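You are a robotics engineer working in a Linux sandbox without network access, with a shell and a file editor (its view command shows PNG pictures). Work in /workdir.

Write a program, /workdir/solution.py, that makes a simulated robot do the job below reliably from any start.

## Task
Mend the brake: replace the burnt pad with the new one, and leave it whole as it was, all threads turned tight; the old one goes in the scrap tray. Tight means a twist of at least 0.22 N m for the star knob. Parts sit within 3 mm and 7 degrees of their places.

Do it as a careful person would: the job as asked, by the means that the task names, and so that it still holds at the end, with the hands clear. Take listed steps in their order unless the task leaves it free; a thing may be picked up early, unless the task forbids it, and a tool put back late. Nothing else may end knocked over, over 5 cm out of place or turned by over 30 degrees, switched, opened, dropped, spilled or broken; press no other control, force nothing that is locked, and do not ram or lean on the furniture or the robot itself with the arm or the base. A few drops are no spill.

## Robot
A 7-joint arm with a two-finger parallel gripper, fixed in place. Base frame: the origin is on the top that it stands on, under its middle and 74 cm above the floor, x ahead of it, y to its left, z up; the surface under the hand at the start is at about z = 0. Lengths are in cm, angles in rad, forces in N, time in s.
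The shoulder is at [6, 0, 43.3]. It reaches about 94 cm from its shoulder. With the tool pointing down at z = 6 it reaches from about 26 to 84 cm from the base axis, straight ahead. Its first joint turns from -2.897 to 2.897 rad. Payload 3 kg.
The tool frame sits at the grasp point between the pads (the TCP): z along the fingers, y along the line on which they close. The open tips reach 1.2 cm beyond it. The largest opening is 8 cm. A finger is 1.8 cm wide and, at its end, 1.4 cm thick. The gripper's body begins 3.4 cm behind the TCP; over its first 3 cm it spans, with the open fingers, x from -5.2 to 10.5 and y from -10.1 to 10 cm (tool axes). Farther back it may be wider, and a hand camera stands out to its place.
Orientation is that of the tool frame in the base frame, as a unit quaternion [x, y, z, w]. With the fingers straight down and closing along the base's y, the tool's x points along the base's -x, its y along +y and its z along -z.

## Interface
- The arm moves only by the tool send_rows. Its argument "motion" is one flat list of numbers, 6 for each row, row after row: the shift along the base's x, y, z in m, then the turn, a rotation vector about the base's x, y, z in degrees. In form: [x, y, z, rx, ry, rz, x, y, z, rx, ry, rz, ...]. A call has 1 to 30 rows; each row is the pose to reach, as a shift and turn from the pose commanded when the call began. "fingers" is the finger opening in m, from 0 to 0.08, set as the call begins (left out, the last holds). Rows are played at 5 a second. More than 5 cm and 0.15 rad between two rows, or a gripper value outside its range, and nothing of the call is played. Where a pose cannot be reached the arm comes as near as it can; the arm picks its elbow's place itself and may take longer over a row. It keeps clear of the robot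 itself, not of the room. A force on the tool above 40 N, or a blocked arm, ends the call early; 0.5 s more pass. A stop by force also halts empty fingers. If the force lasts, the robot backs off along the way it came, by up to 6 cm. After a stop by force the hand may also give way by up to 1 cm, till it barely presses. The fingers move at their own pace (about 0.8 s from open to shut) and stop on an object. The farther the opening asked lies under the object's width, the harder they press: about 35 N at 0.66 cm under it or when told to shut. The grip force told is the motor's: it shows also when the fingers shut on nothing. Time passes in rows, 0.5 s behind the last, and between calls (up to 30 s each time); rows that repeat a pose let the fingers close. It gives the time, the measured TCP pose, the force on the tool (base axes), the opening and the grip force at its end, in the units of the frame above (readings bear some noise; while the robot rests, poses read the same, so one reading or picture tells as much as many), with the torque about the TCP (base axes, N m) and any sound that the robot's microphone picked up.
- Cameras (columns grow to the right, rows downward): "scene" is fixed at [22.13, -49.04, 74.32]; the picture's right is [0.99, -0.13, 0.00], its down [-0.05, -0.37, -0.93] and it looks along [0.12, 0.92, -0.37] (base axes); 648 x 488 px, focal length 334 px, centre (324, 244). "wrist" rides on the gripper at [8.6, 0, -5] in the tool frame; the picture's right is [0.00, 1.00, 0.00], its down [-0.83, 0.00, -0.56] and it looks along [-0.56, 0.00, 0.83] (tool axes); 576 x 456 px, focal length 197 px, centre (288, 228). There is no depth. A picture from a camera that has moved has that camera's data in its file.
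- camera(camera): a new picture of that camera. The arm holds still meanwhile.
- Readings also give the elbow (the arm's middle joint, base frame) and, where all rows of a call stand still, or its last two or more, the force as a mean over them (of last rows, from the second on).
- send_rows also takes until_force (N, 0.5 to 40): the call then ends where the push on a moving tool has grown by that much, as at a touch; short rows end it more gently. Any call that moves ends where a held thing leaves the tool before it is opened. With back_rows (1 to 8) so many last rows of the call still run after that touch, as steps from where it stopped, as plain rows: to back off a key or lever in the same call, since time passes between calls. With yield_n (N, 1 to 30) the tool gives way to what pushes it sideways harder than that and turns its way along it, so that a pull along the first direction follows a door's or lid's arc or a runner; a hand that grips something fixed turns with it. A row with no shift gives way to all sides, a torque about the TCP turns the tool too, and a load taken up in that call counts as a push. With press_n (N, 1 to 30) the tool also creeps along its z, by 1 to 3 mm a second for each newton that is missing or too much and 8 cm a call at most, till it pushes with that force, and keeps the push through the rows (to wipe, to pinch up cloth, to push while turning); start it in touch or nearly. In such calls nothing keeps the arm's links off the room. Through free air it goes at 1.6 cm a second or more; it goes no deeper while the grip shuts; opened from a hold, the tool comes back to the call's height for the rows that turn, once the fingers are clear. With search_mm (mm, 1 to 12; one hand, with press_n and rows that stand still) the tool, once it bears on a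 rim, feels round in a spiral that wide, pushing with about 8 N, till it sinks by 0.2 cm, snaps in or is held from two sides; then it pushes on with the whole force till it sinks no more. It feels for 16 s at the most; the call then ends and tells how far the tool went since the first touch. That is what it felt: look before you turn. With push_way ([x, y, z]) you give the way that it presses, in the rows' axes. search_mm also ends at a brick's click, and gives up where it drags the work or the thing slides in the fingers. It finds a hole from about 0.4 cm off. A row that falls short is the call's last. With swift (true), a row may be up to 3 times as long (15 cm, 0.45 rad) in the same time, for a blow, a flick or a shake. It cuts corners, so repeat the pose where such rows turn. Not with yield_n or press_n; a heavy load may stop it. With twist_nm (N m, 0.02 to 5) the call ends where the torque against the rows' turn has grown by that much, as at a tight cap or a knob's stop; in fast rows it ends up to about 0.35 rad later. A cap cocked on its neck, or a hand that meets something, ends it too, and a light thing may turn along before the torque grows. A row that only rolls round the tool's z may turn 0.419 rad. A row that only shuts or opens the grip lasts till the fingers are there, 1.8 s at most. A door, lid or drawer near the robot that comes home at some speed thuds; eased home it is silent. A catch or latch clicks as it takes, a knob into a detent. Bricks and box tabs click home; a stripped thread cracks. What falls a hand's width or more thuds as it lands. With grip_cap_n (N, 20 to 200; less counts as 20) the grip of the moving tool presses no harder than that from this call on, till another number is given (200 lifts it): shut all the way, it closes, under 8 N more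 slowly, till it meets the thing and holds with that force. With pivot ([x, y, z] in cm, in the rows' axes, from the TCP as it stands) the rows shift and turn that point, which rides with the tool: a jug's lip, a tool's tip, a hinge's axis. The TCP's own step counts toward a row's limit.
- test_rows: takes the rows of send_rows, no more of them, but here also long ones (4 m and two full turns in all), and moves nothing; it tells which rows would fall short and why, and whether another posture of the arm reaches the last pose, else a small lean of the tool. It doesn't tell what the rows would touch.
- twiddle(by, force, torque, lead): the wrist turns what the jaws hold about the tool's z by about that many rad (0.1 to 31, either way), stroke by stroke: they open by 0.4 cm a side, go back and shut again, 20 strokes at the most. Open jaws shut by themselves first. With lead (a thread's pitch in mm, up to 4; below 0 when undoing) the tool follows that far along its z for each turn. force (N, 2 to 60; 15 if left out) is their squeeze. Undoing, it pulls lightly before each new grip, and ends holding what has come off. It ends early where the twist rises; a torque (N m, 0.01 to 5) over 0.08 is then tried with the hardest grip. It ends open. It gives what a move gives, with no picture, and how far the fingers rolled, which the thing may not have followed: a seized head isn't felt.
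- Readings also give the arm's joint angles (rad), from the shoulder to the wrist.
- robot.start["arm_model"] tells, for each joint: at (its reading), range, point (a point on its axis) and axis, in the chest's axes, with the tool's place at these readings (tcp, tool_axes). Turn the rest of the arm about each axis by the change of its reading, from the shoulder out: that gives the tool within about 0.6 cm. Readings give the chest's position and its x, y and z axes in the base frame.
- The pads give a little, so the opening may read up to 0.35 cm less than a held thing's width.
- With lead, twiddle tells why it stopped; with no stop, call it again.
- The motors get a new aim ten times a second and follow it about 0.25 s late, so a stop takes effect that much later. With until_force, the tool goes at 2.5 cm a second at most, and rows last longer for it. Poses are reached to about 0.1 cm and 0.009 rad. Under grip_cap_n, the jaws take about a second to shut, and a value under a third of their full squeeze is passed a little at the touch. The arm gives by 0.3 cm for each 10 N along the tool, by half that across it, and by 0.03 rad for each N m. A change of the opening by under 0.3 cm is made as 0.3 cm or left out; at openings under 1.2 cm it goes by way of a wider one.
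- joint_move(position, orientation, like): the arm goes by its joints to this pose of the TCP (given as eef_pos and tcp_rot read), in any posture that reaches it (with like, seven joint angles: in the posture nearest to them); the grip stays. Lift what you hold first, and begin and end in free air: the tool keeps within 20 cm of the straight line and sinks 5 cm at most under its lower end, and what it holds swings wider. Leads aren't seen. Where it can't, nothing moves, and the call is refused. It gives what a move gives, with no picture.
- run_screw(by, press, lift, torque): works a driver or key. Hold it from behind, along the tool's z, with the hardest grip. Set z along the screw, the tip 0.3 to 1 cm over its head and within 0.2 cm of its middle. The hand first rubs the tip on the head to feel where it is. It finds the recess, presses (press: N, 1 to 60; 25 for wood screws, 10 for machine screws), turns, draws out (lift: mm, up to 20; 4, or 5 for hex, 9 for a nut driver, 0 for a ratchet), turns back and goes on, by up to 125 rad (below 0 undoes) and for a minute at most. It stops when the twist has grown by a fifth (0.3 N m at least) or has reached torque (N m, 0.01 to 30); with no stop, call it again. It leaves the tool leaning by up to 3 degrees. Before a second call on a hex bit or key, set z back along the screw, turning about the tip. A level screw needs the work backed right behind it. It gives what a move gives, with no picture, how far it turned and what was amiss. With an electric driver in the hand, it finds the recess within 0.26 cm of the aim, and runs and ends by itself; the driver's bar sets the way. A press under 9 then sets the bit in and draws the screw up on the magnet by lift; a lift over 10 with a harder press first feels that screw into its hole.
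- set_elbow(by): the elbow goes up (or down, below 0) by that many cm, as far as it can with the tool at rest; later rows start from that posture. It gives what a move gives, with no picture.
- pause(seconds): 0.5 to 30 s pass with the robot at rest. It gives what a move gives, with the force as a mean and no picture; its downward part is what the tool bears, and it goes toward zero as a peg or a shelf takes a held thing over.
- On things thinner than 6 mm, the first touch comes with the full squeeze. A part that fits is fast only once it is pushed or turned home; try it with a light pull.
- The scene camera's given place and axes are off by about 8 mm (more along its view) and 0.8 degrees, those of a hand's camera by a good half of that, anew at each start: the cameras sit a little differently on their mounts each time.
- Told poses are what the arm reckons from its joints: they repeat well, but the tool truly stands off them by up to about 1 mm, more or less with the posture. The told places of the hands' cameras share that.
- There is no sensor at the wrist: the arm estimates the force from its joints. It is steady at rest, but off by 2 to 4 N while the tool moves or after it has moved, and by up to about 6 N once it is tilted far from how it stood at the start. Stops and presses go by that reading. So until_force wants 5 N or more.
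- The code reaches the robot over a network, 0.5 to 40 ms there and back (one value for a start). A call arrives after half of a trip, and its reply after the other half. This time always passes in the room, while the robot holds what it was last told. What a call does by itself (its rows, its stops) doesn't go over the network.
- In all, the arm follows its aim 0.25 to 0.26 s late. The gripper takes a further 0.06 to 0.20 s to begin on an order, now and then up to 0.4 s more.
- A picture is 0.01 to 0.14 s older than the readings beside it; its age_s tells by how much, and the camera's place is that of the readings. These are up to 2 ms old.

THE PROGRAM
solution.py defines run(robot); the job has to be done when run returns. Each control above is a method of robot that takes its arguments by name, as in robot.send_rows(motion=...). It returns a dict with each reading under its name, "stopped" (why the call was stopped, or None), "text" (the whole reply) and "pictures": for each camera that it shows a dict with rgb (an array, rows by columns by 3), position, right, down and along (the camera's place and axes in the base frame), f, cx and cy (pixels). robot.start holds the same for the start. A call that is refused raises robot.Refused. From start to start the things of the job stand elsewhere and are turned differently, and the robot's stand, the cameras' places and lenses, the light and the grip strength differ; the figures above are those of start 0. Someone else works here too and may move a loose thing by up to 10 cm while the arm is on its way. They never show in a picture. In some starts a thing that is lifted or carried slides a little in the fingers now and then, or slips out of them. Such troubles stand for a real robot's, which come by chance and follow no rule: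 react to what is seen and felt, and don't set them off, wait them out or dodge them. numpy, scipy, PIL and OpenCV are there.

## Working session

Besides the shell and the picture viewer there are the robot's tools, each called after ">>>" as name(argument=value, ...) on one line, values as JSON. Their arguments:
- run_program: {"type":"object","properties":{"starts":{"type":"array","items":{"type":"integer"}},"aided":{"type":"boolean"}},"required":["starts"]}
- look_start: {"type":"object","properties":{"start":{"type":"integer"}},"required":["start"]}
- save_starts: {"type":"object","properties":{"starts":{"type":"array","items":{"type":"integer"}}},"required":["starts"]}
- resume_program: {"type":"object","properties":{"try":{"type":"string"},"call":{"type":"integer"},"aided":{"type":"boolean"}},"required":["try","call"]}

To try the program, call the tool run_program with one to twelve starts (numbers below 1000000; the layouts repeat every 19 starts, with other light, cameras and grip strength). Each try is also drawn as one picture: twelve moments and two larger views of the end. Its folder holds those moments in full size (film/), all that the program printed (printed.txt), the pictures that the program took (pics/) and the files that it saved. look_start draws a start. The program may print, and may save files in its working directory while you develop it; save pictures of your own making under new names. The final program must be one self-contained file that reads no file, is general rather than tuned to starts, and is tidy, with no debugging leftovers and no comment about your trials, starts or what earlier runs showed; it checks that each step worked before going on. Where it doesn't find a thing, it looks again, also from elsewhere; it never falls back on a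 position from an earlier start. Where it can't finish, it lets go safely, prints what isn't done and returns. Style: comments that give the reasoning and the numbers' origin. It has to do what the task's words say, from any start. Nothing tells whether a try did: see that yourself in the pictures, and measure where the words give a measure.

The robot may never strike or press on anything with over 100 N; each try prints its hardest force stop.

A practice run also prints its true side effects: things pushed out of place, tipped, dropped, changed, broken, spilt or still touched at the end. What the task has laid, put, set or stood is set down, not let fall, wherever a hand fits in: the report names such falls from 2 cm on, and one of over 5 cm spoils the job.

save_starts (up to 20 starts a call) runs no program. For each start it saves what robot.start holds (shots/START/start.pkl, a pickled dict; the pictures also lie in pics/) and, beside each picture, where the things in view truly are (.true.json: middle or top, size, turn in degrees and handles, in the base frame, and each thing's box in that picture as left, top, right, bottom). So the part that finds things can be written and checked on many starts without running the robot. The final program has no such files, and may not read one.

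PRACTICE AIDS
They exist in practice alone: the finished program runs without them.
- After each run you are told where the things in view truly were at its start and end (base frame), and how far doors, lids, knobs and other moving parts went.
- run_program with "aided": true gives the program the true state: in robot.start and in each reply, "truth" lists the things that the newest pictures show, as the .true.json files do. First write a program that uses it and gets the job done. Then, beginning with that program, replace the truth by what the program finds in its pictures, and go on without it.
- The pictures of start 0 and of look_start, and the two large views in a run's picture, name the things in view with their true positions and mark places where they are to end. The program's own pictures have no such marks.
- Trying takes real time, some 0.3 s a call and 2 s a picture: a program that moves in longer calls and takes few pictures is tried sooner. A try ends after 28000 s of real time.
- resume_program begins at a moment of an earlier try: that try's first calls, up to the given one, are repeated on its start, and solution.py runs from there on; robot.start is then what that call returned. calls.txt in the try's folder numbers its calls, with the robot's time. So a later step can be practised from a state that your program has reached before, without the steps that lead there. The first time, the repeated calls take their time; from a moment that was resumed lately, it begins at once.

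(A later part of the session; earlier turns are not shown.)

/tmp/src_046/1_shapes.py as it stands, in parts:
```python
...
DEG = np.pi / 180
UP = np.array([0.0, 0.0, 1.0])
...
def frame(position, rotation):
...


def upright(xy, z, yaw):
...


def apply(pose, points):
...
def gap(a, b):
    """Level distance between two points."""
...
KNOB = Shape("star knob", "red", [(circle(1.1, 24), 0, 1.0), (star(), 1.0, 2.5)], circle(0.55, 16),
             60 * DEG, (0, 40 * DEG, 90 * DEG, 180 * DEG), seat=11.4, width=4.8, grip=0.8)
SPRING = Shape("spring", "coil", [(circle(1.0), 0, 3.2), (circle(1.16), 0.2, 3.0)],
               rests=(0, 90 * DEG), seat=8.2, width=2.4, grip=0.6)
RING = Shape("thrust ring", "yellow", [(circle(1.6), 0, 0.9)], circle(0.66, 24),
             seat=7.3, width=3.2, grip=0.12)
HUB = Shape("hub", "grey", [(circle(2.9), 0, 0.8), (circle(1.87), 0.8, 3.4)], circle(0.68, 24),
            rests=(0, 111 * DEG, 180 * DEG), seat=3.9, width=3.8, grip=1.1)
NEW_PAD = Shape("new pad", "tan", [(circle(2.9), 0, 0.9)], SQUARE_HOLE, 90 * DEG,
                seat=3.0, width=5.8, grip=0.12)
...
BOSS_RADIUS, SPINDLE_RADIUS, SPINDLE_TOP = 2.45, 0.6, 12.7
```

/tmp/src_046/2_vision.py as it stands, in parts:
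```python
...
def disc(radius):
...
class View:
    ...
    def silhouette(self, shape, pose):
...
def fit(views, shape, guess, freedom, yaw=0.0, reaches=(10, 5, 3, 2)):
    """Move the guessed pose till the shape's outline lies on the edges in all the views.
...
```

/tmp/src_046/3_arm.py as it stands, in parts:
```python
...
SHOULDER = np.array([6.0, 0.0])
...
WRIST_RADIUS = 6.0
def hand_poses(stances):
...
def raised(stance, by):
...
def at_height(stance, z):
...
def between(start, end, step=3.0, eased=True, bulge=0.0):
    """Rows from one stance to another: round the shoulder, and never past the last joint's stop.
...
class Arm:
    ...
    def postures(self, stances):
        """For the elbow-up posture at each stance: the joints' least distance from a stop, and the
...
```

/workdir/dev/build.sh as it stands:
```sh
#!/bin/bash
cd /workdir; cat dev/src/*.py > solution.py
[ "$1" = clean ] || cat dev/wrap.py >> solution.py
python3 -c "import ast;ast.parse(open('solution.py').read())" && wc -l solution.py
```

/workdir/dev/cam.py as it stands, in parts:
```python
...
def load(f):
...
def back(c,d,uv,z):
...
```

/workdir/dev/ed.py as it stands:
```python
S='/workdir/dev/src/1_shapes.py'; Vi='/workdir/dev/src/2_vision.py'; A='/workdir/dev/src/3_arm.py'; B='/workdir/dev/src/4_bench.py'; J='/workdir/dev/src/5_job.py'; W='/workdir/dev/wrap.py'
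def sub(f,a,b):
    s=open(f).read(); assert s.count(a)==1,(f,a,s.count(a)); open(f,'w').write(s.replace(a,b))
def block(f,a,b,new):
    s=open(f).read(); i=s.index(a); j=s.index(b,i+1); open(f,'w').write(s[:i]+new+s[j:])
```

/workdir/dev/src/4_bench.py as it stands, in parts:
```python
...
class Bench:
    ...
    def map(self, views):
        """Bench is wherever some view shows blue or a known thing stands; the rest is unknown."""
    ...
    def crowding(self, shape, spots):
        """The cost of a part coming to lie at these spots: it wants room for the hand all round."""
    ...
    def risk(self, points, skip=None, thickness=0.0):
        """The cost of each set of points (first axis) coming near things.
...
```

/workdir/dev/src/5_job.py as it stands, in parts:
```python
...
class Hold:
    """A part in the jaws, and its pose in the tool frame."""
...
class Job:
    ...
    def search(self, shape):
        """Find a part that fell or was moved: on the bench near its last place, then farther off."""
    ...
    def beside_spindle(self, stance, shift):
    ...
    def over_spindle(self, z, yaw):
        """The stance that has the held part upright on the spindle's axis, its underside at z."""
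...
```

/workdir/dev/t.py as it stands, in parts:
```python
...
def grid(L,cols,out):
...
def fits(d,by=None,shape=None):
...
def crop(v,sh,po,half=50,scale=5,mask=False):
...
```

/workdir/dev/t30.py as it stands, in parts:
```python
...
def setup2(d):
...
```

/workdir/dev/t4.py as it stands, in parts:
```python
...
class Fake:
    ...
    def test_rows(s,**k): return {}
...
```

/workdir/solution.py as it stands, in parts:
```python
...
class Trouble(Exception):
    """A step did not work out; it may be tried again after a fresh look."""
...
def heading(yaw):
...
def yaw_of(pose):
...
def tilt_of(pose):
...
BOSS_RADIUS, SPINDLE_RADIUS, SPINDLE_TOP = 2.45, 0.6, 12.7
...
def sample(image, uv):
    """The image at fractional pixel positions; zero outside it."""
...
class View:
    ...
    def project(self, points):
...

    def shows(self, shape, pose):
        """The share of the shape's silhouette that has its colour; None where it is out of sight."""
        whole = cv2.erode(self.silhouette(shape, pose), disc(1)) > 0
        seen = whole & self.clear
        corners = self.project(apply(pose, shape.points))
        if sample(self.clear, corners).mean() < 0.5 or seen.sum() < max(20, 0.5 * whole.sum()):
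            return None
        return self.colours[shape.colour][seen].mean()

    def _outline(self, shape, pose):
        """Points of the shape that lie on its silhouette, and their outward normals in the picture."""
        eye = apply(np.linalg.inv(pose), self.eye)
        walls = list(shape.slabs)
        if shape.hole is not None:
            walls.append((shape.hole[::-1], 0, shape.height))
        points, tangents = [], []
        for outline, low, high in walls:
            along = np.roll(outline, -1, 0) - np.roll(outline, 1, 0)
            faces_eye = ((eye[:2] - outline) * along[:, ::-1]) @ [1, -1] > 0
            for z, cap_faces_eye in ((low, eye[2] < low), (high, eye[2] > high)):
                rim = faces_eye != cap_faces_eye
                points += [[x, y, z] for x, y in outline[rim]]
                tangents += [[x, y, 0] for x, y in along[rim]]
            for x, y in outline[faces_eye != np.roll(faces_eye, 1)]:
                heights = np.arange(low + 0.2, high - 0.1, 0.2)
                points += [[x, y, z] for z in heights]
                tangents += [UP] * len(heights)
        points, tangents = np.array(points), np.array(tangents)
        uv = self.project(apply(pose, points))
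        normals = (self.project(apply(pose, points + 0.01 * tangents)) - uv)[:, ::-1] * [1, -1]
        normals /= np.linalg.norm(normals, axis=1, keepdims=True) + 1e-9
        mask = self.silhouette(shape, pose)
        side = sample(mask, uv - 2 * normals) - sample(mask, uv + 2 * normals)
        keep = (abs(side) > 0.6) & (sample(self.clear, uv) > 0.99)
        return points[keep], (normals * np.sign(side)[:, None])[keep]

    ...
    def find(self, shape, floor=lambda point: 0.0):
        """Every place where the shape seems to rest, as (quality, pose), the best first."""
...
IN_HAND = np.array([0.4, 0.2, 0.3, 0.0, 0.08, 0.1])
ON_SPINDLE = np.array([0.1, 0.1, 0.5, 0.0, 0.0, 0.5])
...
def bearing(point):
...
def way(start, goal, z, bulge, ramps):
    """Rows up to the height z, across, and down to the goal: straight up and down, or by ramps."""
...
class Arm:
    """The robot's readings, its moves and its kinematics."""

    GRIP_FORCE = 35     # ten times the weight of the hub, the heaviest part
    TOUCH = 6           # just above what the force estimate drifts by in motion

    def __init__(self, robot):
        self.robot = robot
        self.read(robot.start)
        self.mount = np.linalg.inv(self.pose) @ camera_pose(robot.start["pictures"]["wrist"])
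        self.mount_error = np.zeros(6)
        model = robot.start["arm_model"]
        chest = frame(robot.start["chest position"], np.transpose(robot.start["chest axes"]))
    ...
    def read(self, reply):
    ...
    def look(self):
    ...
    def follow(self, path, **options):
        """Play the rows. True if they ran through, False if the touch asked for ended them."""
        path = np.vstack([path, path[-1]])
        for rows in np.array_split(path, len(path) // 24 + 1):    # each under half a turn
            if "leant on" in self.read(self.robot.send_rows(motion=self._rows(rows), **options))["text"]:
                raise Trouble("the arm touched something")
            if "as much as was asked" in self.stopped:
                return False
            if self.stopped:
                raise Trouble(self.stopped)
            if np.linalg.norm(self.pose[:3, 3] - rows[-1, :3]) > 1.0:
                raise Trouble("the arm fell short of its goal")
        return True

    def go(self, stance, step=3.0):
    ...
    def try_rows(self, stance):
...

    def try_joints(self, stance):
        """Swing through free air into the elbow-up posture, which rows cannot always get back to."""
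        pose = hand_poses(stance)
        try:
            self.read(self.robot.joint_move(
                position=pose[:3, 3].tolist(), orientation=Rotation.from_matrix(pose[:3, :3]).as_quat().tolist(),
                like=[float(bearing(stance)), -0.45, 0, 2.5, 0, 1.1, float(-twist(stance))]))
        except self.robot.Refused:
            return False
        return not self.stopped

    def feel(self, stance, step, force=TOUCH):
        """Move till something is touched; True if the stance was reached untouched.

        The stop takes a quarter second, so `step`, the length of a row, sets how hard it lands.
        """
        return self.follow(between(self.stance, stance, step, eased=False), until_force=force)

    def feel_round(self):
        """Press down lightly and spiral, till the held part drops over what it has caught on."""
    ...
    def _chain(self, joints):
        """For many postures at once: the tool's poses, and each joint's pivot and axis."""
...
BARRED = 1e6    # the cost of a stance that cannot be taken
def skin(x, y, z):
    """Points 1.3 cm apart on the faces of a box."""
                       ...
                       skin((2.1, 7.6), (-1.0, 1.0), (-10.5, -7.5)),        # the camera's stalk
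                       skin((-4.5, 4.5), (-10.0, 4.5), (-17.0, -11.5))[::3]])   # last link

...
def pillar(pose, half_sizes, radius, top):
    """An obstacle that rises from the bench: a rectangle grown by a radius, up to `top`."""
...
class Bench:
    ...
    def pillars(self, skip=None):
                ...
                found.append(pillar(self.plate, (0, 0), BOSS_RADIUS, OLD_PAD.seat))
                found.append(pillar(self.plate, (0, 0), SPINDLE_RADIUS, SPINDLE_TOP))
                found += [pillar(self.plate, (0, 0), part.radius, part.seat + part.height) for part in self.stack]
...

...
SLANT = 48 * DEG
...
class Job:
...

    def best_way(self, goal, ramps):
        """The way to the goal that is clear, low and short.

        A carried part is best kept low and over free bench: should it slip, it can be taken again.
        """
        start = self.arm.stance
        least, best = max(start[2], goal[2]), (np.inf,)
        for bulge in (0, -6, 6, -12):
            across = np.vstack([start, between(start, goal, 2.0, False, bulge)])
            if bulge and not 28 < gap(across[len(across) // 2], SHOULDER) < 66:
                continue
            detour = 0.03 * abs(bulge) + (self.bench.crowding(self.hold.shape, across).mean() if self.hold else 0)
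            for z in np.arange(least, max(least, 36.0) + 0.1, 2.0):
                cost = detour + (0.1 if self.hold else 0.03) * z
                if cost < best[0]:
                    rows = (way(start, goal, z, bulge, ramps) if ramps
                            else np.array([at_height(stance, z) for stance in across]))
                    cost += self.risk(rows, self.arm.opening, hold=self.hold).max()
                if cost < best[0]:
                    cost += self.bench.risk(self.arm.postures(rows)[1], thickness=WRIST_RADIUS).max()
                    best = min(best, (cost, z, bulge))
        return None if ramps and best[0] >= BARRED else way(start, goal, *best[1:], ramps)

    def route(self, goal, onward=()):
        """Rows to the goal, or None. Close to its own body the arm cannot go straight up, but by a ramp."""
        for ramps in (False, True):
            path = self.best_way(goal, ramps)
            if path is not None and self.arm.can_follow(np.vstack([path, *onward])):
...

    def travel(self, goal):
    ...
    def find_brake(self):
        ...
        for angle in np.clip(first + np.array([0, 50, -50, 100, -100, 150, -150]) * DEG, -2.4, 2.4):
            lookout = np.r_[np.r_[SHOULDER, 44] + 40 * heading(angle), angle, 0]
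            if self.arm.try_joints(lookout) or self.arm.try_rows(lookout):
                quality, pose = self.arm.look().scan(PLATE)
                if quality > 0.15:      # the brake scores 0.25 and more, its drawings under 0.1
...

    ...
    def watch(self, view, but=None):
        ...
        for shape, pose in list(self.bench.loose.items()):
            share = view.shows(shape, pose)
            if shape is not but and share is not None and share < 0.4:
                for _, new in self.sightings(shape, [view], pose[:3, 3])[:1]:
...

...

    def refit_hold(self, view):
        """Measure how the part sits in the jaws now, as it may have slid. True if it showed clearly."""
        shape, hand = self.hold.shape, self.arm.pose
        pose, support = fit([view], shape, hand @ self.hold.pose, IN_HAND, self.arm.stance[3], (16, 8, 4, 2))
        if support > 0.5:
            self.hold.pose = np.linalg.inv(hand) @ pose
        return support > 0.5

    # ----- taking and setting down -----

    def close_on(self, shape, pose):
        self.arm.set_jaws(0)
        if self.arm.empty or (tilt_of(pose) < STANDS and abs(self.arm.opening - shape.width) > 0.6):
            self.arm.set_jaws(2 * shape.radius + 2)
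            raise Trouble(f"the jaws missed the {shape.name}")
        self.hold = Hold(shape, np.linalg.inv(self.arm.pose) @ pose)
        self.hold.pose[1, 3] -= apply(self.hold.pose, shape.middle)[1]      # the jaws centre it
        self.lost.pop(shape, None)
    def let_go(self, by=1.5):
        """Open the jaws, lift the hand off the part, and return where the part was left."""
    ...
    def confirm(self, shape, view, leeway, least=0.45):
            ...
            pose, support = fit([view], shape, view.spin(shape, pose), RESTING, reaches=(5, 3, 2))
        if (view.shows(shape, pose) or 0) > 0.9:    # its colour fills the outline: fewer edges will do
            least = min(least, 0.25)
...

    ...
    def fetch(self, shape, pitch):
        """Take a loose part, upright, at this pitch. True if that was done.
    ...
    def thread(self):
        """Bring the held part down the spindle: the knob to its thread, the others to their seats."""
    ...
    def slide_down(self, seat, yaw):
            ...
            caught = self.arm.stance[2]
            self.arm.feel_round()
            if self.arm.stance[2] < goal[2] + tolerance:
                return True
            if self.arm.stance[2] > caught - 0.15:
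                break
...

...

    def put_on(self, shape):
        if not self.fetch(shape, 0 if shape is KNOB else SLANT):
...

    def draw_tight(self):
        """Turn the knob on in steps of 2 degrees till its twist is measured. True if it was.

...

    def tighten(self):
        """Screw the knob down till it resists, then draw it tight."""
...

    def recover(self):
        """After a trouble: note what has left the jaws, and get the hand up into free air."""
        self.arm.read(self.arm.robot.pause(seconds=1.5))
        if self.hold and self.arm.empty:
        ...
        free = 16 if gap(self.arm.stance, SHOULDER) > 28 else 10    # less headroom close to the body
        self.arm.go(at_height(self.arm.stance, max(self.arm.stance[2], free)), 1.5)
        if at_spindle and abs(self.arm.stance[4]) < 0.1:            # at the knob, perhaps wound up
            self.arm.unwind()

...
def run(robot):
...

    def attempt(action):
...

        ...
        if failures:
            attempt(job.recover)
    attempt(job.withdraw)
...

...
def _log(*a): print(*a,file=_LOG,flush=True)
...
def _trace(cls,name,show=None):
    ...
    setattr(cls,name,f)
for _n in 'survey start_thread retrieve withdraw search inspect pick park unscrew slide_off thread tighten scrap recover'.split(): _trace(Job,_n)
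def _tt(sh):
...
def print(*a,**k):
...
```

View /tmp/m.png

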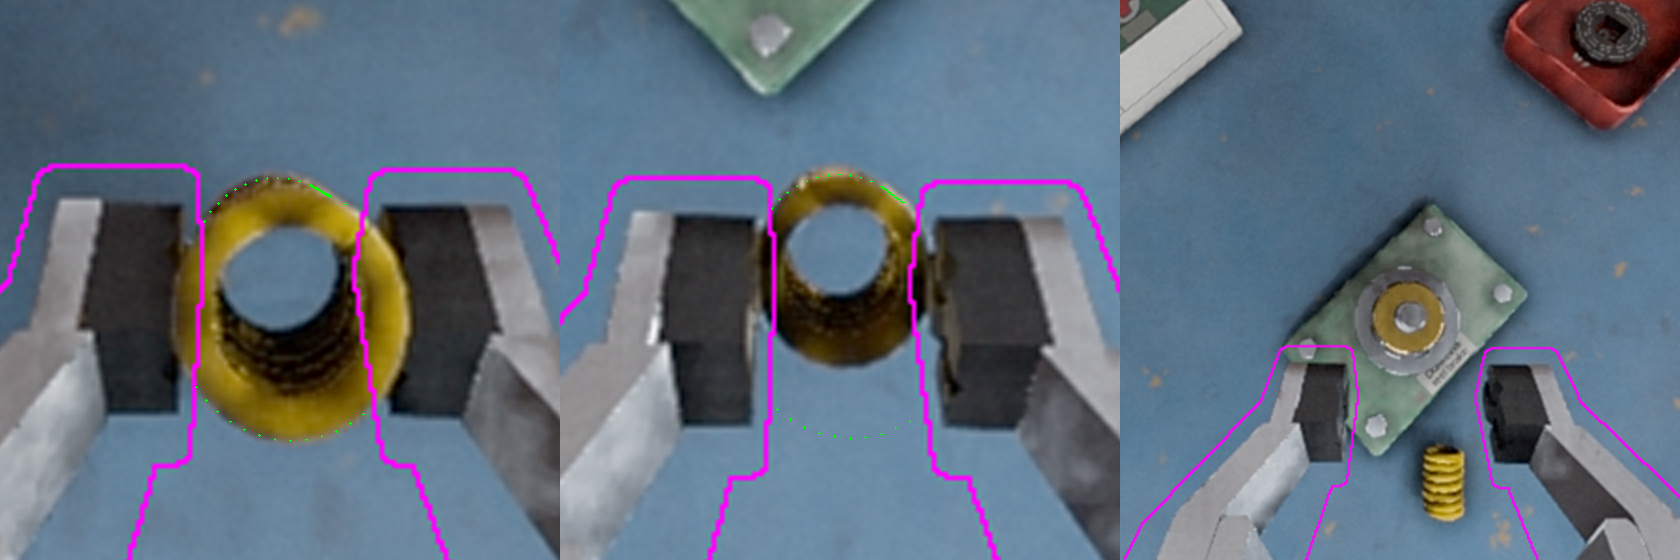

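```bash
cd /workdir; cat dev/src/*.py > solution.py; cat >> solution.py <<'E'
import pickle
def run(robot):
    np.set_printoptions(precision=2,suppress=True,linewidth=200)
    print(robot.start['text'])
    print(robot.start.keys())
    r=robot.test_rows(motion=[0,0,.01*k,0,0,0][0:6] if False else sum([[0,0,.02*k,0,0,0] for k in range(1,15)],[]))
    print(r['text'])
    r=robot.set_elbow(by=20); print(r['text'])
    r=robot.test_rows(motion=sum([[0,0,.02*k,0,0,0] for k in range(1,15)],[]))
    print(r['text'])
E
cat > /tmp/e.py <<'E'
exec(open('/workdir/dev/t4.py').read().split("if __name__")[0])
a=Arm(Fake(0)); print(a.limits.T)
E
python3 /tmp/e.py; grep -n -e '^35[2-8] ' runs/048_start2009/calls.txt
```

```text
[[-2.86 -1.73 -2.86  0.47 -2.86 -0.58 -3.65]
 [ 2.86  1.73  2.86  3.04  2.86  3.12  2.08]]
352:352 730.1 s send_rows
353:353 730.1 s camera
354:354 731.3 s send_rows
355:355 733.3 s pause
356:356 734.6 s send_rows
357:357 735.7 s send_rows
358:358 735.9 s test_rows
```

>>> resume_program(try="048_start2009", call=355)

```text
start 2009: the program ran to its end; ended at 734 s after 3 calls; force stops 0; side effects: none; picture: runs/049_start2009/film.png
truly, at the start (base frame, cm): new pad middle [30.4, 18.6, 0.5], turned -138.0 degrees; brake hub middle [55.0, 15.5, 5.6], turned 0.0 degrees; brass thrust ring middle [55.0, 15.5, 7.7], turned 0.0 degrees; yellow spring middle [55.0, 15.5, 9.8], turned 0.0 degrees; star knob middle [55.0, 15.5, 12.6], turned 0.0 degrees; burnt pad middle [55.0, 15.5, 3.4], turned 0.0 degrees; scrap tray top [82.0, 20.0, 0.3], turned 180.0 degrees
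truly, at the end (base frame, cm): brake hub middle [55.0, 15.4, 5.6], turned 1.0 degrees; brass thrust ring middle [55.0, 15.4, 7.8], turned 2.0 degrees; yellow spring middle [38.2, 17.8, 1.6], turned -36.0 degrees; star knob middle [55.0, 1.6, 1.3], turned 2.0 degrees; burnt pad middle [82.0, 19.9, 0.9], turned -126.0 degrees; scrap tray top [82.0, 20.0, 0.3], turned 180.0 degrees; leaflet middle [40.4, 50.2, 13.3], turned 18.0 degrees; scrap tray middle [82.0, 20.0, 1.5], turned 0.0 degrees
time: 733.3
eef_pos: [37.96, 17.46, 7.12]
tcp_rot: [-0.264, 0.959, -0.029, -0.102]
contact_force: [0.0, -0.4, 0.2]
mean force: [0.03, -0.38, 0.21]
wrist_torque: [0.21, 0.24, -0.02]
gripper_width: 4.3
gripper_force: 0.1
joint angles: [0.375, 0.826, 0.183, 1.99, 2.876, -0.565, -2.923]
elbow: [32.18, 11.88, 58.8]
chest position: [0.01, -0.0, 43.31]
chest axes: [[1.0, 0.0, 0.0], [0.0, 1.0, 0.0], [0.0, 0.0, 1.0]]
dict_keys(['stopped', 'text', 'time', 'eef_pos', 'tcp_rot', 'contact_force', 'mean force', 'wrist_torque', 'gripper_width', 'gripper_force', 'joint angles', 'elbow', 'chest position', 'chest axes', 'pictures', 'arm_model'])
would fall short: row 1, 2, 3, 4, 5, 6, 7, 8, 9, 10, 11, 12, 13, 14 (row 1: joint 5, 6 at its end (1 is at the shoulder); short by 1.1 cm and 0.0 rad; another posture of the arm reaches the last pose)
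time: 734.1
eef_pos: [37.96, 17.45, 7.12]
tcp_rot: [-0.264, 0.959, -0.029, -0.102]
contact_force: [0.0, -0.5, 0.2]
wrist_torque: [0.2, 0.25, -0.01]
gripper_width: 4.3
gripper_force: 0.2
joint angles: [0.375, 0.826, 0.183, 1.99, 2.876, -0.565, -2.923]
elbow: [32.18, 11.88, 58.8]
out of reach, approached as far as the arm can: row 1
chest position: [0.01, -0.0, 43.31]
chest axes: [[1.0, 0.0, 0.0], [0.0, 1.0, 0.0], [0.0, 0.0, 1.0]]
would fall short: row 1, 2, 3, 4, 5, 6, 7, 8, 9, 10, 11, 12, 13, 14 (row 1: joint 5, 6 at its end (1 is at the shoulder); short by 1.1 cm and 0.0 rad; another posture of the arm reaches the last pose)
```

```bash
cd /workdir; cat > dev/t31.py <<'E'
exec(open('/workdir/dev/t.py').read())
def one(d):
    out=[]
    try:F=list(fits(d,['refit_hold']))
    except Exception as e: return out
    for f in F:
        if not f['truth']: continue
        v=f['V']()[0]; sh=f['sh']; g,fr,yaw,re_=f['args']; R=[]
        for s in np.arange(0,max(sh.height-sh.grip,0.6),0.5):
            p,sup=fit([v],sh,frame(-s*UP,np.eye(3))@g,fr,yaw,re_)
            sil=(cv2.erode(v.silhouette(sh,p),disc(1))>0)&v.clear
            R.append((s,sup,v.colours[sh.colour][sil].mean(),*(apply(p,sh.middle)-f['truth']['centre'])))
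        out.append((d,f['n'],sh.name,apply(g,sh.middle)[2]-f['truth']['centre'][2],np.array(R)))
    return out
if __name__=='__main__':
    from multiprocessing import Pool
    R=sum(Pool(2).map(one,sorted(glob.glob('runs/03[78]_*')+glob.glob('runs/04[068]_*'))),[])
    pickle.dump(R,open('/tmp/hold.pkl','wb')); print(len(R))
E
time OMP_NUM_THREADS=1 OPENBLAS_NUM_THREADS=1 python3 dev/t31.py 2>&1 | tail -3
cat > /tmp/e.py <<'E'
import pickle,numpy as np
np.set_printoptions(precision=2,suppress=True,linewidth=200)
R=pickle.load(open('/tmp/hold.pkl','rb'))
for d,n,name,slid,r in R:
    if abs(slid)>0.5 or r[0,1]<0.55 or r[1:,1].max()>r[0,1]+0.1: print(d[5:],n,name,'slid %.1f'%slid,'sup',r[:,1],'fill',r[:,2],'ez',r[:,5],'exy',np.hypot(r[:,3],r[:,4]))
for name in set(x[2] for x in R):
    a=np.array([x[4][0] for x in R if x[2]==name and abs(x[3])<.5]); print(name,len(a),'sup',np.percentile(a[:,1],[0,2,10,50]),'fill',np.percentile(a[:,2],[0,2,10,50]),'ez',np.percentile(a[:,5],[0,5,50,95,100]))
E
python3 /tmp/e.py
```

```text
636
037_start29 56 star knob slid -0.4 sup [0.28 0.31 0.12 0.11] fill [0.93 0.94 0.91 0.78] ez [-0.18 -0.56 -1.37 -1.67] exy [0.51 0.87 1.1  0.87]
037_start29 174 burnt pad slid -0.1 sup [0.52 0.52] fill [0.86 0.86] ez [-0.09 -0.24] exy [0.25 0.32]
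040_start50 56 star knob slid -0.3 sup [0.21 0.15 0.28 0.37] fill [0.95 0.93 0.94 0.94] ez [-0.2  -1.06 -1.35 -1.54] exy [0.32 0.71 1.1  1.32]
040_start51 313 star knob slid 0.6 sup [0.92 0.95 0.95 0.91] fill [0.96 0.96 0.96 0.96] ez [ 0.03 -0.02 -0.12 -0.19] exy [0.04 0.1  0.23 0.33]
046_start1003 222 burnt pad slid -0.0 sup [0.33 0.13] fill [0.98 0.86] ez [-0.03 -0.48] exy [0.11 0.28]
046_start1025 322 hub slid 1.5 sup [0.59 0.74 0.81 0.81 0.81] fill [0.88 0.94 0.95 0.95 0.95] ez [ 0.74  0.18  0.05 -0.06 -0.19] exy [0.21 0.22 0.22 0.23 0.23]
046_start1025 330 hub slid 0.7 sup [0.72 0.84 0.82 0.72 0.68] fill [0.95 0.95 0.95 0.95 0.96] ez [ 0.09 -0.01 -0.15 -0.36 -0.8 ] exy [0.2  0.22 0.22 0.23 0.29]
046_start1038 56 star knob slid -0.1 sup [0.31 0.25 0.19 0.09] fill [0.91 0.93 0.92 0.75] ez [-0.   -0.36 -1.34 -1.61] exy [0.16 0.4  0.82 0.42]
046_start1048 81 spring slid -0.1 sup [0.79 0.9  0.79 0.7  0.64 0.66] fill [0.76 0.76 0.76 0.76 0.75 0.75] ez [-0.07 -0.46 -0.86 -1.26 -1.6  -1.88] exy [0.29 0.38 0.48 0.59 0.68 0.73]
048_start2001 60 star knob slid 0.7 sup [0.92 0.98 0.96 0.91] fill [0.95 0.96 0.96 0.96] ez [-0.04 -0.13 -0.21 -0.28] exy [0.18 0.25 0.33 0.42]
048_start2002 145 hub slid 0.7 sup [0.76 0.82 0.82 0.8  0.66] fill [0.95 0.95 0.95 0.95 0.95] ez [-0.04 -0.15 -0.25 -0.39 -0.78] exy [0.18 0.18 0.19 0.19 0.25]
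048_start2004 123 hub slid 0.0 sup [0.62 0.68 0.75 0.59 0.41] fill [0.93 0.93 0.93 0.93 0.93] ez [-0.16 -0.22 -0.33 -0.43 -0.78] exy [0.16 0.18 0.18 0.2  0.31]
048_start2004 309 spring slid 2.2 sup [0.66 0.35 0.38 0.93 0.93 0.93] fill [0.45 0.55 0.6  0.64 0.67 0.68] ez [ 2.24  1.65  1.02  0.34  0.01 -0.21] exy [0.21 0.31 0.19 0.13 0.14 0.22]
048_start2005 195 burnt pad slid -0.1 sup [0.31 0.14] fill [0.89 0.69] ez [-0.04 -0.62] exy [0.16 0.16]
048_start2005 332 star knob slid 0.0 sup [0.22 0.16 0.16 0.18] fill [0.53 0.51 0.26 0.22] ez [ 0.12 -0.26 -1.35 -1.49] exy [0.2  0.43 0.62 0.37]
048_start2010 169 burnt pad slid 0.0 sup [0.43 0.43] fill [0.96 0.96] ez [-0.07 -0.31] exy [0.3 0.6]
burnt pad 114 sup [0.31 0.46 0.69 0.82] fill [0.74 0.76 0.8  0.84] ez [-0.19 -0.13 -0.04  0.11  0.26]
spring 113 sup [0.64 0.78 0.81 0.94] fill [0.67 0.67 0.7  0.74] ez [-0.27 -0.2  -0.07  0.02  0.11]
thrust ring 114 sup [0.78 0.78 0.82 0.86] fill [0.89 0.89 0.92 0.94] ez [-0.51 -0.4  -0.28 -0.13 -0.05]
hub 115 sup [0.59 0.63 0.66 0.77] fill [0.88 0.9  0.91 0.93] ez [-0.32 -0.28 -0.18 -0.04  0.01]
new pad 62 sup [0.71 0.76 0.81 0.9 ] fill [0.71 0.8  0.91 0.97] ez [-0.4  -0.35 -0.23 -0.06  0.08]
star knob 112 sup [0.21 0.28 0.87 0.93] fill [0.53 0.91 0.94 0.96] ez [-0.21 -0.18 -0.08  0.03  0.15]
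real	0m24.694s
user	0m44.330s
sys	0m0.413s
```

```bash
cd /workdir; grep TROUBLE runs/048_start200[0-35-8]/log.txt | cut -c1-170; grep -B8 -A22 '#332 pic' runs/048_start2005/log.txt | cut -c1-190; cat > /tmp/e.py <<'E'
exec(open('/workdir/dev/t.py').read())
L=[]
for d,n in (('048_start2005',332),('048_start2005',195),('046_start1038',56)):
  for f in fits('runs/'+d,['refit_hold']):
    if f['n']==n: v=f['V']()[0]; L.append(cv2.resize(crop(v,f['sh'],f['pose'],110,3,True),(450,900)))
grid(L,3,'/tmp/m.png')
E
python3 /tmp/e.py
```

```text
runs/048_start2001/log.txt:TROUBLE stopped in row 15: the held thing left the tool; the commanded pose is now the measured one (last support 0.93)
runs/048_start2001/log.txt:TROUBLE stopped in row 10: the held thing left the tool; the commanded pose is now the measured one (last support 0.47)
runs/048_start2002/log.txt:TROUBLE stopped in row 6: the held thing left the tool; the commanded pose is now the measured one (last support 0.93)
runs/048_start2002/log.txt:TROUBLE stopped in row 6: the held thing left the tool; the commanded pose is now the measured one (last support 0.58)
runs/048_start2005/log.txt:TROUBLE stopped in row 10: the held thing left the tool; the commanded pose is now the measured one (last support 0.80)
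runs/048_start2006/log.txt:TROUBLE the new pad needs another grip (last support 0.99)
   #322 send_rows t698 [62.77, 38.23, 2.26] F [-0.2, -0.8, -1.7] w 6.76 0.0   
   lower -0.05
   #323 pic
   confirm star knob [63.28 38.61  2.31] y-143.9 t90.0 s0.43 TRUE [63.2, 38.7, 2.4] y127.0 t90
   #324 send_rows t700 [62.77, 38.24, 2.26] F [-0.2, -0.9, -1.6] w 4.72 23.3   [ 0.79  1.22 -0.36  1.7  -0.52 -0.54 -2.47]
park
   #326 set_elbow t704 [62.8, 38.19, 7.28] F [-0.5, -0.1, -1.6] w 4.72 22.9   [ 0.72  1.04 -0.25  1.84 -0.47 -0.48 -2.63]
   choose [42.08 22.5   2.07] tw186 yaw-142 p-28 cost 5.15 (best 5.15) via z31
   #332 pic
   refit_hold star knob [42.43 22.63  7.51] y-141.9 t22.2 in-tool [1.42 0.   1.12] lp -50.2 s0.22 TRUE [42.3, 22.6, 7.5] y156.0 t22
   #333 send_rows t721 [41.93, 22.55, 3.67] F [-0.2, -1.3, 1.3] w 4.72 23.1   
   #334 send_rows t724 [42.06, 22.51, 2.13] F [-0.9, -0.3, 1.5] w 4.72 22.9  stopped in row 16: the force on the tool changed by as much as was ask 
   lower 0.06
   #335 send_rows t726 [42.07, 22.49, 2.12] F [-1.4, -1.1, 0.7] w 6.22 0.0   
retrieve star knob
search star knob
   #337 send_rows t729 [42.05, 22.51, 7.13] F [-0.2, 0.7, 0.8] w 8.0 0.0   
   #338 set_elbow t731 [42.06, 22.5, 7.13] F [-0.8, -0.5, 0.5] w 8.0 0.1   [ 0.28  0.66  0.26  2.2  -0.3   0.82 -3.01]
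   choose [41.35 27.05 31.09] tw70 yaw107 p34 cost 0.00 (best 0.00) via z31
   #343 pic
inspect star knob
   #344 set_elbow t742 [41.32, 27.04, 31.08] F [0.1, 1.0, 0.4] w 8.0 0.0   [ 0.03  0.07  0.81  2.34 -0.6   1.17 -0.67]
   choose [40.64 25.46 11.09] tw86 yaw122 p34 cost 0.26 (best 0.26) via z31
   #348 pic
   #349 set_elbow t747 [40.62, 25.45, 11.12] F [-0.6, 0.2, -0.8] w 8.0 0.0   [ 0.6   0.49  0.16  2.38 -1.1   0.76 -0.39]
   choose [34.76 21.7  11.12] tw85 yaw122 p34 cost 0.24 (best 0.24) via z11
   #353 pic
   inspect [42.78 22.99  1.25] y-21.7 t0.0 TRUE [42.9, 23.0, 1.3] y158.0 t0
pick star knob
   choose [42.78 22.99  2.  ] tw126 yaw158 p0 cost 0.26 (best 0.26) via z11
   #355 send_rows t752 [34.85, 21.73, 11.1] F [-0.5, 1.4, -0.9] w 6.8 0.0   
```

View /tmp/m.png

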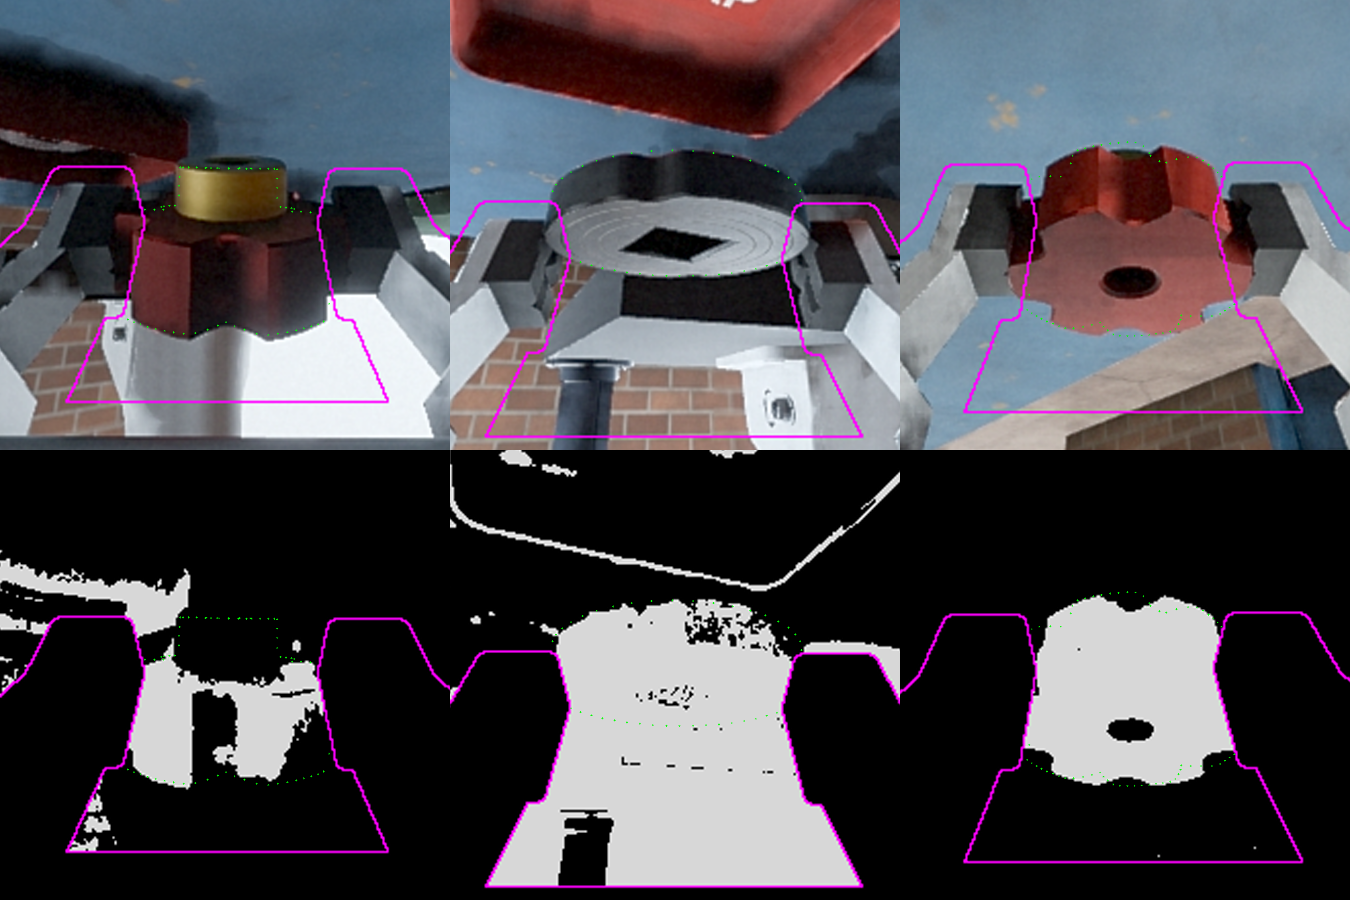

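```bash
cd /workdir; cat > dev/hz.py <<'E'
import re,glob,sys
for d in sorted(sum([glob.glob('runs/'+a+'_*') for a in sys.argv[1:]],[])):
    L=open(d+'/log.txt').read().split('\n'); cur='';what='';o=[]
    for l in L:
        if l and not l.startswith(' '):
            if l.startswith(('pick','slide_off')): what=l.split()[-1][:3]
            if l.startswith('unscrew'): what='kno'
            cur=l.split()[0]
        m=re.search(r'choose.*via z(\d+)',l)
        if m and cur in('park','thread') and int(m.group(1))>20: o.append('%s-%s:%s'%(what,cur[0],m.group(1)))
    print(d[5:],int(d.split('start')[1])%19,' '.join(o))
E
python3 dev/hz.py 048 040 046
```

```text
040_start39 1 spr-t:32
040_start40 2 spr-t:32
040_start41 3 pad-t:34 spr-t:34
040_start49 11 kno-p:29 rin-p:33 pad-p:31 rin-t:34
040_start50 12 pad-t:32
040_start51 13 pad-t:24 spr-t:32 kno-t:32
040_start52 14 
040_start53 15 
040_start54 16 
040_start55 17 
040_start56 18 
040_start57 0 pad-t:22 pad-t:32 spr-t:32
046_start1003 15 spr-p:31
046_start1013 6 
046_start1017 10 
046_start1025 18 rin-t:24
046_start1038 12 pad-t:22
046_start1042 16 pad-t:22
046_start1043 17 
046_start1048 3 pad-t:34
046_start1049 4 
046_start1063 18 
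046_start1064 0 pad-t:22 spr-t:32
046_start54 16 pad-t:22
048_start2000 5 pad-t:22
048_start2001 6 pad-t:22
048_start2002 7 pad-t:22 kno-t:34
048_start2003 8 kno-t:34
048_start2004 9 pad-t:28 kno-t:30
048_start2005 10 pad-t:22 kno-p:31
048_start2006 11 kno-p:29 spr-p:32
048_start2007 12 
048_start2008 13 kno-t:30
048_start2009 14 
048_start2010 15 
048_start54 16 pad-t:22
```

```bash
cd /workdir; grep -B3 -A1 -e 'via z3[0-9]' runs/048_start2003/log.txt runs/048_start2002/log.txt runs/048_start2008/log.txt runs/048_start2006/log.txt| grep -A2 -e thread -e park | cut -c1-170; cat > /tmp/e.py <<'E'
exec(open('/workdir/dev/t30.py').read().split("D={}")[0])
def case(d,sh,start,goalyaw):
    j,views=setup2('runs/'+d); j.bench.loose={}; j.bench.stack=[NEW_PAD,HUB,RING,SPRING]
    g=np.array(start,float); g[3:]*=DEG; j.hold=Hold(sh,np.linalg.inv(hand_poses(g))@upright(g,0,g[3])); j.arm.opening=sh.width
    s=raised(g,5); j.arm.pose=hand_poses(s); goal=j.beside_spindle(j.over_spindle(SPINDLE_TOP+1.5,goalyaw*DEG),11)
    print(d,s,goal)
    for bulge in (0,-6,-12):
        across=np.vstack([s,between(s,goal,2.0,False,bulge)])
        print(' bulge',bulge,'detour %.2f'%(0.03*abs(bulge)+j.bench.crowding(sh,across).mean()),'r mid %.0f'%gap(across[len(across)//2],SHOULDER))
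        for z in (16.2,18.2,20.2,24.2,30.2,34.2):
            rows=np.array([at_height(x,z) for x in across]); a=j.risk(rows,4.8,hold=j.hold); b=j.bench.risk(j.arm.postures(rows)[1],thickness=WRIST_RADIUS)
            print('   z',z,'hand %.2f at %s'%(a.max(),rows[a.argmax()][:2]),'arm %.2f at %s'%(b.max(),rows[b.argmax()][:2]))
case('048_start2004',KNOB,[41.6,31.4,2,120,0],120)
case('048_start2003',KNOB,[40,37,2,120,0],120)
E
python3 /tmp/e.py
```

```text
runs/048_start2003/log.txt-thread
runs/048_start2003/log.txt:   choose [20.3  55.11 14.28] tw45 yaw120 p0 cost 0.27 (best 0.27) via z34
runs/048_start2003/log.txt-   #305 pic
--
runs/048_start2002/log.txt-thread
runs/048_start2002/log.txt:   choose [46.34 24.51 14.32] tw45 yaw76 p0 cost 0.29 (best 0.29) via z34
runs/048_start2002/log.txt-   #351 pic
--
runs/048_start2008/log.txt-thread
runs/048_start2008/log.txt:   choose [ 55.18 -20.45  14.25] tw45 yaw22 p0 cost 0.23 (best 0.23) via z30
runs/048_start2008/log.txt-   #331 pic
--
runs/048_start2006/log.txt-park
runs/048_start2006/log.txt:   choose [ 18.76 -33.25   2.11] tw114 yaw45 p48 cost 3.04 (best 3.04) via z32
runs/048_start2006/log.txt-   #74 pic
048_start2004 [41.6  31.4   7.    2.09  0.  ] [15.04 64.77 16.2   2.09  0.  ]
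 bulge 0 detour 2.78 r mid 56
   z 16.2 hand 1.26 at [37.2  42.82] arm 0.00 at [41.6 31.4]
   z 18.2 hand 1.26 at [37.2  42.82] arm 0.00 at [41.6 31.4]
   z 20.2 hand 1.26 at [37.2  42.82] arm 0.00 at [41.6 31.4]
   z 24.2 hand 1.26 at [37.2  42.82] arm 0.00 at [41.6 31.4]
   z 30.2 hand 0.00 at [41.6 31.4] arm 0.00 at [41.6 31.4]
   z 34.2 hand 0.00 at [41.6 31.4] arm 0.00 at [41.6 31.4]
 bulge -6 detour 3.77 r mid 50
   z 16.2 hand 0.12 at [22.14 56.01] arm 0.00 at [41.6 31.4]
   z 18.2 hand 0.00 at [41.6 31.4] arm 0.00 at [41.6 31.4]
   z 20.2 hand 0.00 at [41.6 31.4] arm 0.00 at [41.6 31.4]
   z 24.2 hand 0.00 at [41.6 31.4] arm 0.00 at [41.6 31.4]
   z 30.2 hand 0.00 at [41.6 31.4] arm 0.00 at [41.6 31.4]
   z 34.2 hand 0.00 at [41.6 31.4] arm 0.00 at [41.6 31.4]
 bulge -12 detour 4.18 r mid 44
   z 16.2 hand 0.13 at [20.33 54.56] arm 0.00 at [41.6 31.4]
   z 18.2 hand 0.00 at [41.6 31.4] arm 0.00 at [41.6 31.4]
   z 20.2 hand 0.00 at [41.6 31.4] arm 0.00 at [41.6 31.4]
   z 24.2 hand 0.00 at [41.6 31.4] arm 0.00 at [41.6 31.4]
   z 30.2 hand 0.00 at [41.6 31.4] arm 0.00 at [41.6 31.4]
   z 34.2 hand 0.00 at [41.6 31.4] arm 0.00 at [41.6 31.4]
048_start2003 [40.   37.    7.    2.09  0.  ] [14.91 64.56 16.2   2.09  0.  ]
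 bulge 0 detour 3.56 r mid 58
   z 16.2 hand 9.73 at [28.19 54.75] arm 0.00 at [40. 37.]
   z 18.2 hand 9.73 at [28.19 54.75] arm 0.00 at [40. 37.]
   z 20.2 hand 9.73 at [28.19 54.75] arm 0.00 at [40. 37.]
   z 24.2 hand 4.67 at [31.71 50.91] arm 0.00 at [40. 37.]
   z 30.2 hand 0.04 at [30.59 52.21] arm 0.00 at [40. 37.]
   z 34.2 hand 0.00 at [40. 37.] arm 0.00 at [40. 37.]
 bulge -6 detour 4.50 r mid 52
   z 16.2 hand 0.77 at [25.15 50.64] arm 0.00 at [40. 37.]
   z 18.2 hand 0.77 at [25.15 50.64] arm 0.00 at [40. 37.]
   z 20.2 hand 0.77 at [25.15 50.64] arm 0.00 at [40. 37.]
   z 24.2 hand 0.77 at [25.15 50.64] arm 0.00 at [40. 37.]
   z 30.2 hand 0.00 at [40. 37.] arm 0.00 at [40. 37.]
   z 34.2 hand 0.00 at [40. 37.] arm 0.00 at [40. 37.]
 bulge -12 detour 4.30 r mid 46
   z 16.2 hand 0.13 at [19.7  54.27] arm 0.00 at [40. 37.]
   z 18.2 hand 0.00 at [40. 37.] arm 0.00 at [40. 37.]
   z 20.2 hand 0.00 at [40. 37.] arm 0.00 at [40. 37.]
   z 24.2 hand 0.00 at [40. 37.] arm 0.00 at [40. 37.]
   z 30.2 hand 0.00 at [40. 37.] arm 0.00 at [40. 37.]
   z 34.2 hand 0.00 at [40. 37.] arm 0.00 at [40. 37.]
```

```bash
cd /workdir; cat > /tmp/e.py <<'E'
exec(open('/workdir/dev/ed.py').read())
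# --- ways
block(J,"    def best_way(self","    def route(",'''    def best_way(self, goal, ramps):
        """The way to the goal that is clear, low and short.

        A carried part is best kept low and over free bench: should it slip, it can be taken again.
        It gets 1.5 cm more room beneath it, in case it has slid down in the jaws.
        """
        start, hold = self.arm.stance, self.hold
        least, best = max(start[2], goal[2]), (np.inf,)
        for bulge in (0, -6, 6, -12):
            across = np.vstack([start, between(start, goal, 2.0, False, bulge)])
            if bulge and not 28 < gap(across[len(across) // 2], SHOULDER) < 66:
                continue
            detour = 0.03 * abs(bulge)
            if hold:
                detour += 0.5 * np.minimum(self.bench.crowding(hold.shape, across), 4).mean()
            for z in np.arange(least, max(least, 36.0) + 0.1, 2.0):
                cost = detour + (0.1 if hold else 0.03) * z
                if cost < best[0]:
                    rows = (way(start, goal, z, bulge, ramps) if ramps else
                            np.array([at_height(row, z - (1.5 if hold else 0)) for row in across]))
                    cost += self.risk(rows, self.arm.opening, hold=hold).max()
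                if cost < best[0]:
                    cost += self.bench.risk(self.arm.postures(rows)[1], thickness=WRIST_RADIUS).max()
                    best = min(best, (cost, z, bulge))
        return None if ramps and best[0] >= BARRED else way(start, goal, *best[1:], ramps)

''')
# --- collision model
sub(B,"(-17.0, -11.5))[::3]])   # last link","(-17.0, -11.5))])   # last link")
sub(B,"found.append(pillar(self.plate, (0, 0), SPINDLE_RADIUS, SPINDLE_TOP))",
      "# Thickened, so that it cannot pass between the points of the hand's skin.\n                found.append(pillar(self.plate, (0, 0), SPINDLE_RADIUS + 0.3, SPINDLE_TOP))")
# --- in-hand
block(J,"    def refit_hold(","    # ----- taking and",'''    def refit_hold(self, view):
        """Measure how the part sits in the jaws now. True if it showed clearly.

        It may have slid down farther than a fit reaches, so lower guesses are tried too. Seen from
        above they differ little, and are believed only if they match clearly better.
        """
        shape, hand, finds = self.hold.shape, self.arm.pose, []
        for slid in np.arange(0, shape.height - shape.grip, 0.6):
            guess = upright((0, 0), -slid, 0) @ hand @ self.hold.pose
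            pose, support = fit([view], shape, guess, IN_HAND, self.arm.stance[3], (16, 8, 4, 2))
            finds.append((support * view.fill(shape, pose) * (0.8 if slid else 1), support, pose))
        _, support, pose = max(finds, key=lambda find: find[0])
        if support > 0.5:
            self.hold.pose = np.linalg.inv(hand) @ pose
        return support > 0.5

''')
block(Vi,"    def shows(self","    def _outline(",'''    def fill(self, shape, pose):
        """The share of the shape's visible silhouette that has its colour."""
        seen = (cv2.erode(self.silhouette(shape, pose), disc(1)) > 0) & self.clear
        return self.colours[shape.colour][seen].sum() / max(20, seen.sum())

    def covers(self, shape, pose):
        """True if most of the shape would be in the picture, and not behind the hand."""
        return sample(self.clear, self.project(apply(pose, shape.points))).mean() > 0.6

''')
sub(J,'''            share = view.shows(shape, pose)
            if shape is not but and share is not None and share < 0.4:''','''            if shape is not but and view.covers(shape, pose) and view.fill(shape, pose) < 0.4:''')
sub(J,"if (view.shows(shape, pose) or 0) > 0.9:    # its colour fills the outline: fewer edges will do","if view.fill(shape, pose) > 0.9:    # its colour fills the outline: fewer edges will do")
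# --- spindle
sub(J,'''            self.arm.feel_round()
            if self.arm.stance[2] < goal[2] + tolerance:''','''            self.arm.feel_round()
            if gap(self.arm.stance, tip) > 0.7:     # more than aim and play allow: it is beside the spindle
                break
            if self.arm.stance[2] < goal[2] + tolerance:''')
block(J,"    def put_on(self","    def draw_tight(",'''    def check_seat(self, shape, pose):
        """Look at the part just put on. From the side, as from above the spring merges with the ring."""
        self.arm.go(at_height(self.arm.stance, 16))
        self.travel(self.beside_spindle(self.arm.stance, 11))
        view, seat = self.arm.look(), upright(self.bench.plate[:2, 3], shape.seat, yaw_of(pose))
        pose, support = fit([view], shape, seat, ON_SPINDLE, reaches=(5, 3, 2))
        _log('   seat',shape.name,'sup %.2f fill %.2f'%(support,view.fill(shape,pose)),pose[:3,3]-seat[:3,3])
        if support < 0.2 or view.fill(shape, pose) < 0.4:
            self.bench.stack.remove(shape)
            self.lost[shape] = seat[:3, 3]
            raise Trouble(f"the {shape.name} does not show on its seat")

    def put_on(self, shape):
        if not self.fetch(shape, 0 if shape is KNOB else SLANT):
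            return
        self.thread()
        self.bench.stack.append(shape)
        if shape is KNOB:
            self.hold = None
            self.tighten()
        else:
            self.check_seat(shape, self.let_go())
        self.sound += 1

''')
# --- posture
sub(A,'''            if np.linalg.norm(self.pose[:3, 3] - rows[-1, :3]) > 1.0:
''','''            miss = np.linalg.inv(self.pose) @ hand_poses(rows[-1])
            if np.linalg.norm(miss[:3, 3]) > 1.0 or tilt_of(miss) > 6 * DEG:
''')
block(A,"    def try_joints(self","    def feel(",'''    def _swing(self, pose, joints):
        """Go by the joints to this pose, in the posture nearest to those. True if that was done."""
        orientation = Rotation.from_matrix(pose[:3, :3]).as_quat()
        try:
            self.read(self.robot.joint_move(position=pose[:3, 3].tolist(), orientation=orientation.tolist(),
                                            like=[float(angle) for angle in joints]))
        except self.robot.Refused:
            return False
        return not self.stopped

    def face(self, angle):
        """From high up, swing to look outward on this bearing, with the elbow up and the wrist unwound.

        Rows cannot always get back to that posture. True if the hand got there, one way or the other.
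        """
        stance = np.r_[np.r_[SHOULDER, self.HIGH] + 40 * heading(angle), angle, 0]
        return self._swing(hand_poses(stance), [angle, -0.45, 0, 2.5, 0, 1.1, 0]) or self.try_rows(stance)

    def untangle(self):
        """Get out of a posture that bars rows: lift by shoulder and elbow alone, then swing the rest back."""
        angle = bearing(self.stance)
        goal = np.r_[SHOULDER, self.HIGH] + np.clip(gap(self.stance, SHOULDER), 40, 60) * heading(angle)

        def bent(change):
            return self.joints + [0, change[0], 0, change[1], 0, 0, 0]

        def tool(change):
            return self._chain(bent(change)[None])[0][0]

        change = least_squares(lambda change: tool(change)[:3, 3] - goal, [-0.5, 0.0]).x
        if self._swing(tool(change), bent(change)):
            self.face(angle)

''')
sub(A,"    TOUCH = 6 ","    HIGH = 44           # a swing by the joints sinks 5 cm at most, so the hand clears the leaflet\n    TOUCH = 6 ")
sub(J,'''            lookout = np.r_[np.r_[SHOULDER, 44] + 40 * heading(angle), angle, 0]
            if self.arm.try_joints(lookout) or self.arm.try_rows(lookout):
''','''            if self.arm.face(angle):
''')
sub(J,'''    def recover(self):
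        """After a trouble: note what has left the jaws, and get the hand up into free air."""
''','''    def recover(self, again=False):
        """After a trouble: note what has left the jaws, and get the hand up into free air.

        If troubles come `again` and again, the arm's posture may be to blame, and it is reset.
        """
''')
sub(J,'''        self.arm.go(at_height(self.arm.stance, max(self.arm.stance[2], free)), 1.5)
        if at_spindle and abs(self.arm.stance[4]) < 0.1:            # at the knob, perhaps wound up
''','''        if not self.arm.try_rows(at_height(self.arm.stance, max(self.arm.stance[2], free))) or again:
            self.arm.untangle()
        elif at_spindle and abs(self.arm.stance[4]) < 0.1:          # at the knob, perhaps wound up
''')
sub(J,"            attempt(job.recover)","            attempt(lambda: job.recover(again=failures == 3))")
sub(W,"for _n in 'survey start_thread","_trace(Arm,'untangle')\nfor _n in 'survey start_thread")
E
python3 /tmp/e.py; dev/build.sh; grep -n 'shows' dev/src/*.py; cat dev/src/*.py > solution.py; cat >> solution.py <<'E'
def run(robot):
    np.set_printoptions(precision=2,suppress=True,linewidth=200)
    import pickle
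    a=Arm.__new__(Arm); a.robot=robot
    robot.start['pictures']=robot.camera(camera='wrist')['pictures']
    a=Arm(robot); sw=a._swing
    def s2(p,j):
        r=sw(p,j); print(r,np.array(j),p[:3,3],'->',a.joints,a.pose[:3,3],a.stopped); return r
    a._swing=s2
    a.untangle()
E
```

```text
1796 solution.py
dev/src/2_vision.py:224:        These are often partly hidden, and the leaflet shows drawings of the brake. So the test is
dev/src/4_bench.py:95:        """Bench is wherever some view shows blue or a known thing stands; the rest is unknown."""
dev/src/5_job.py:205:        """The pose of the tray or the new pad. Views from round the brake are added till it shows."""
dev/src/5_job.py:601:        # Held off to the side, the part shows against bare bench, and the whole plate shows beyond it.
```

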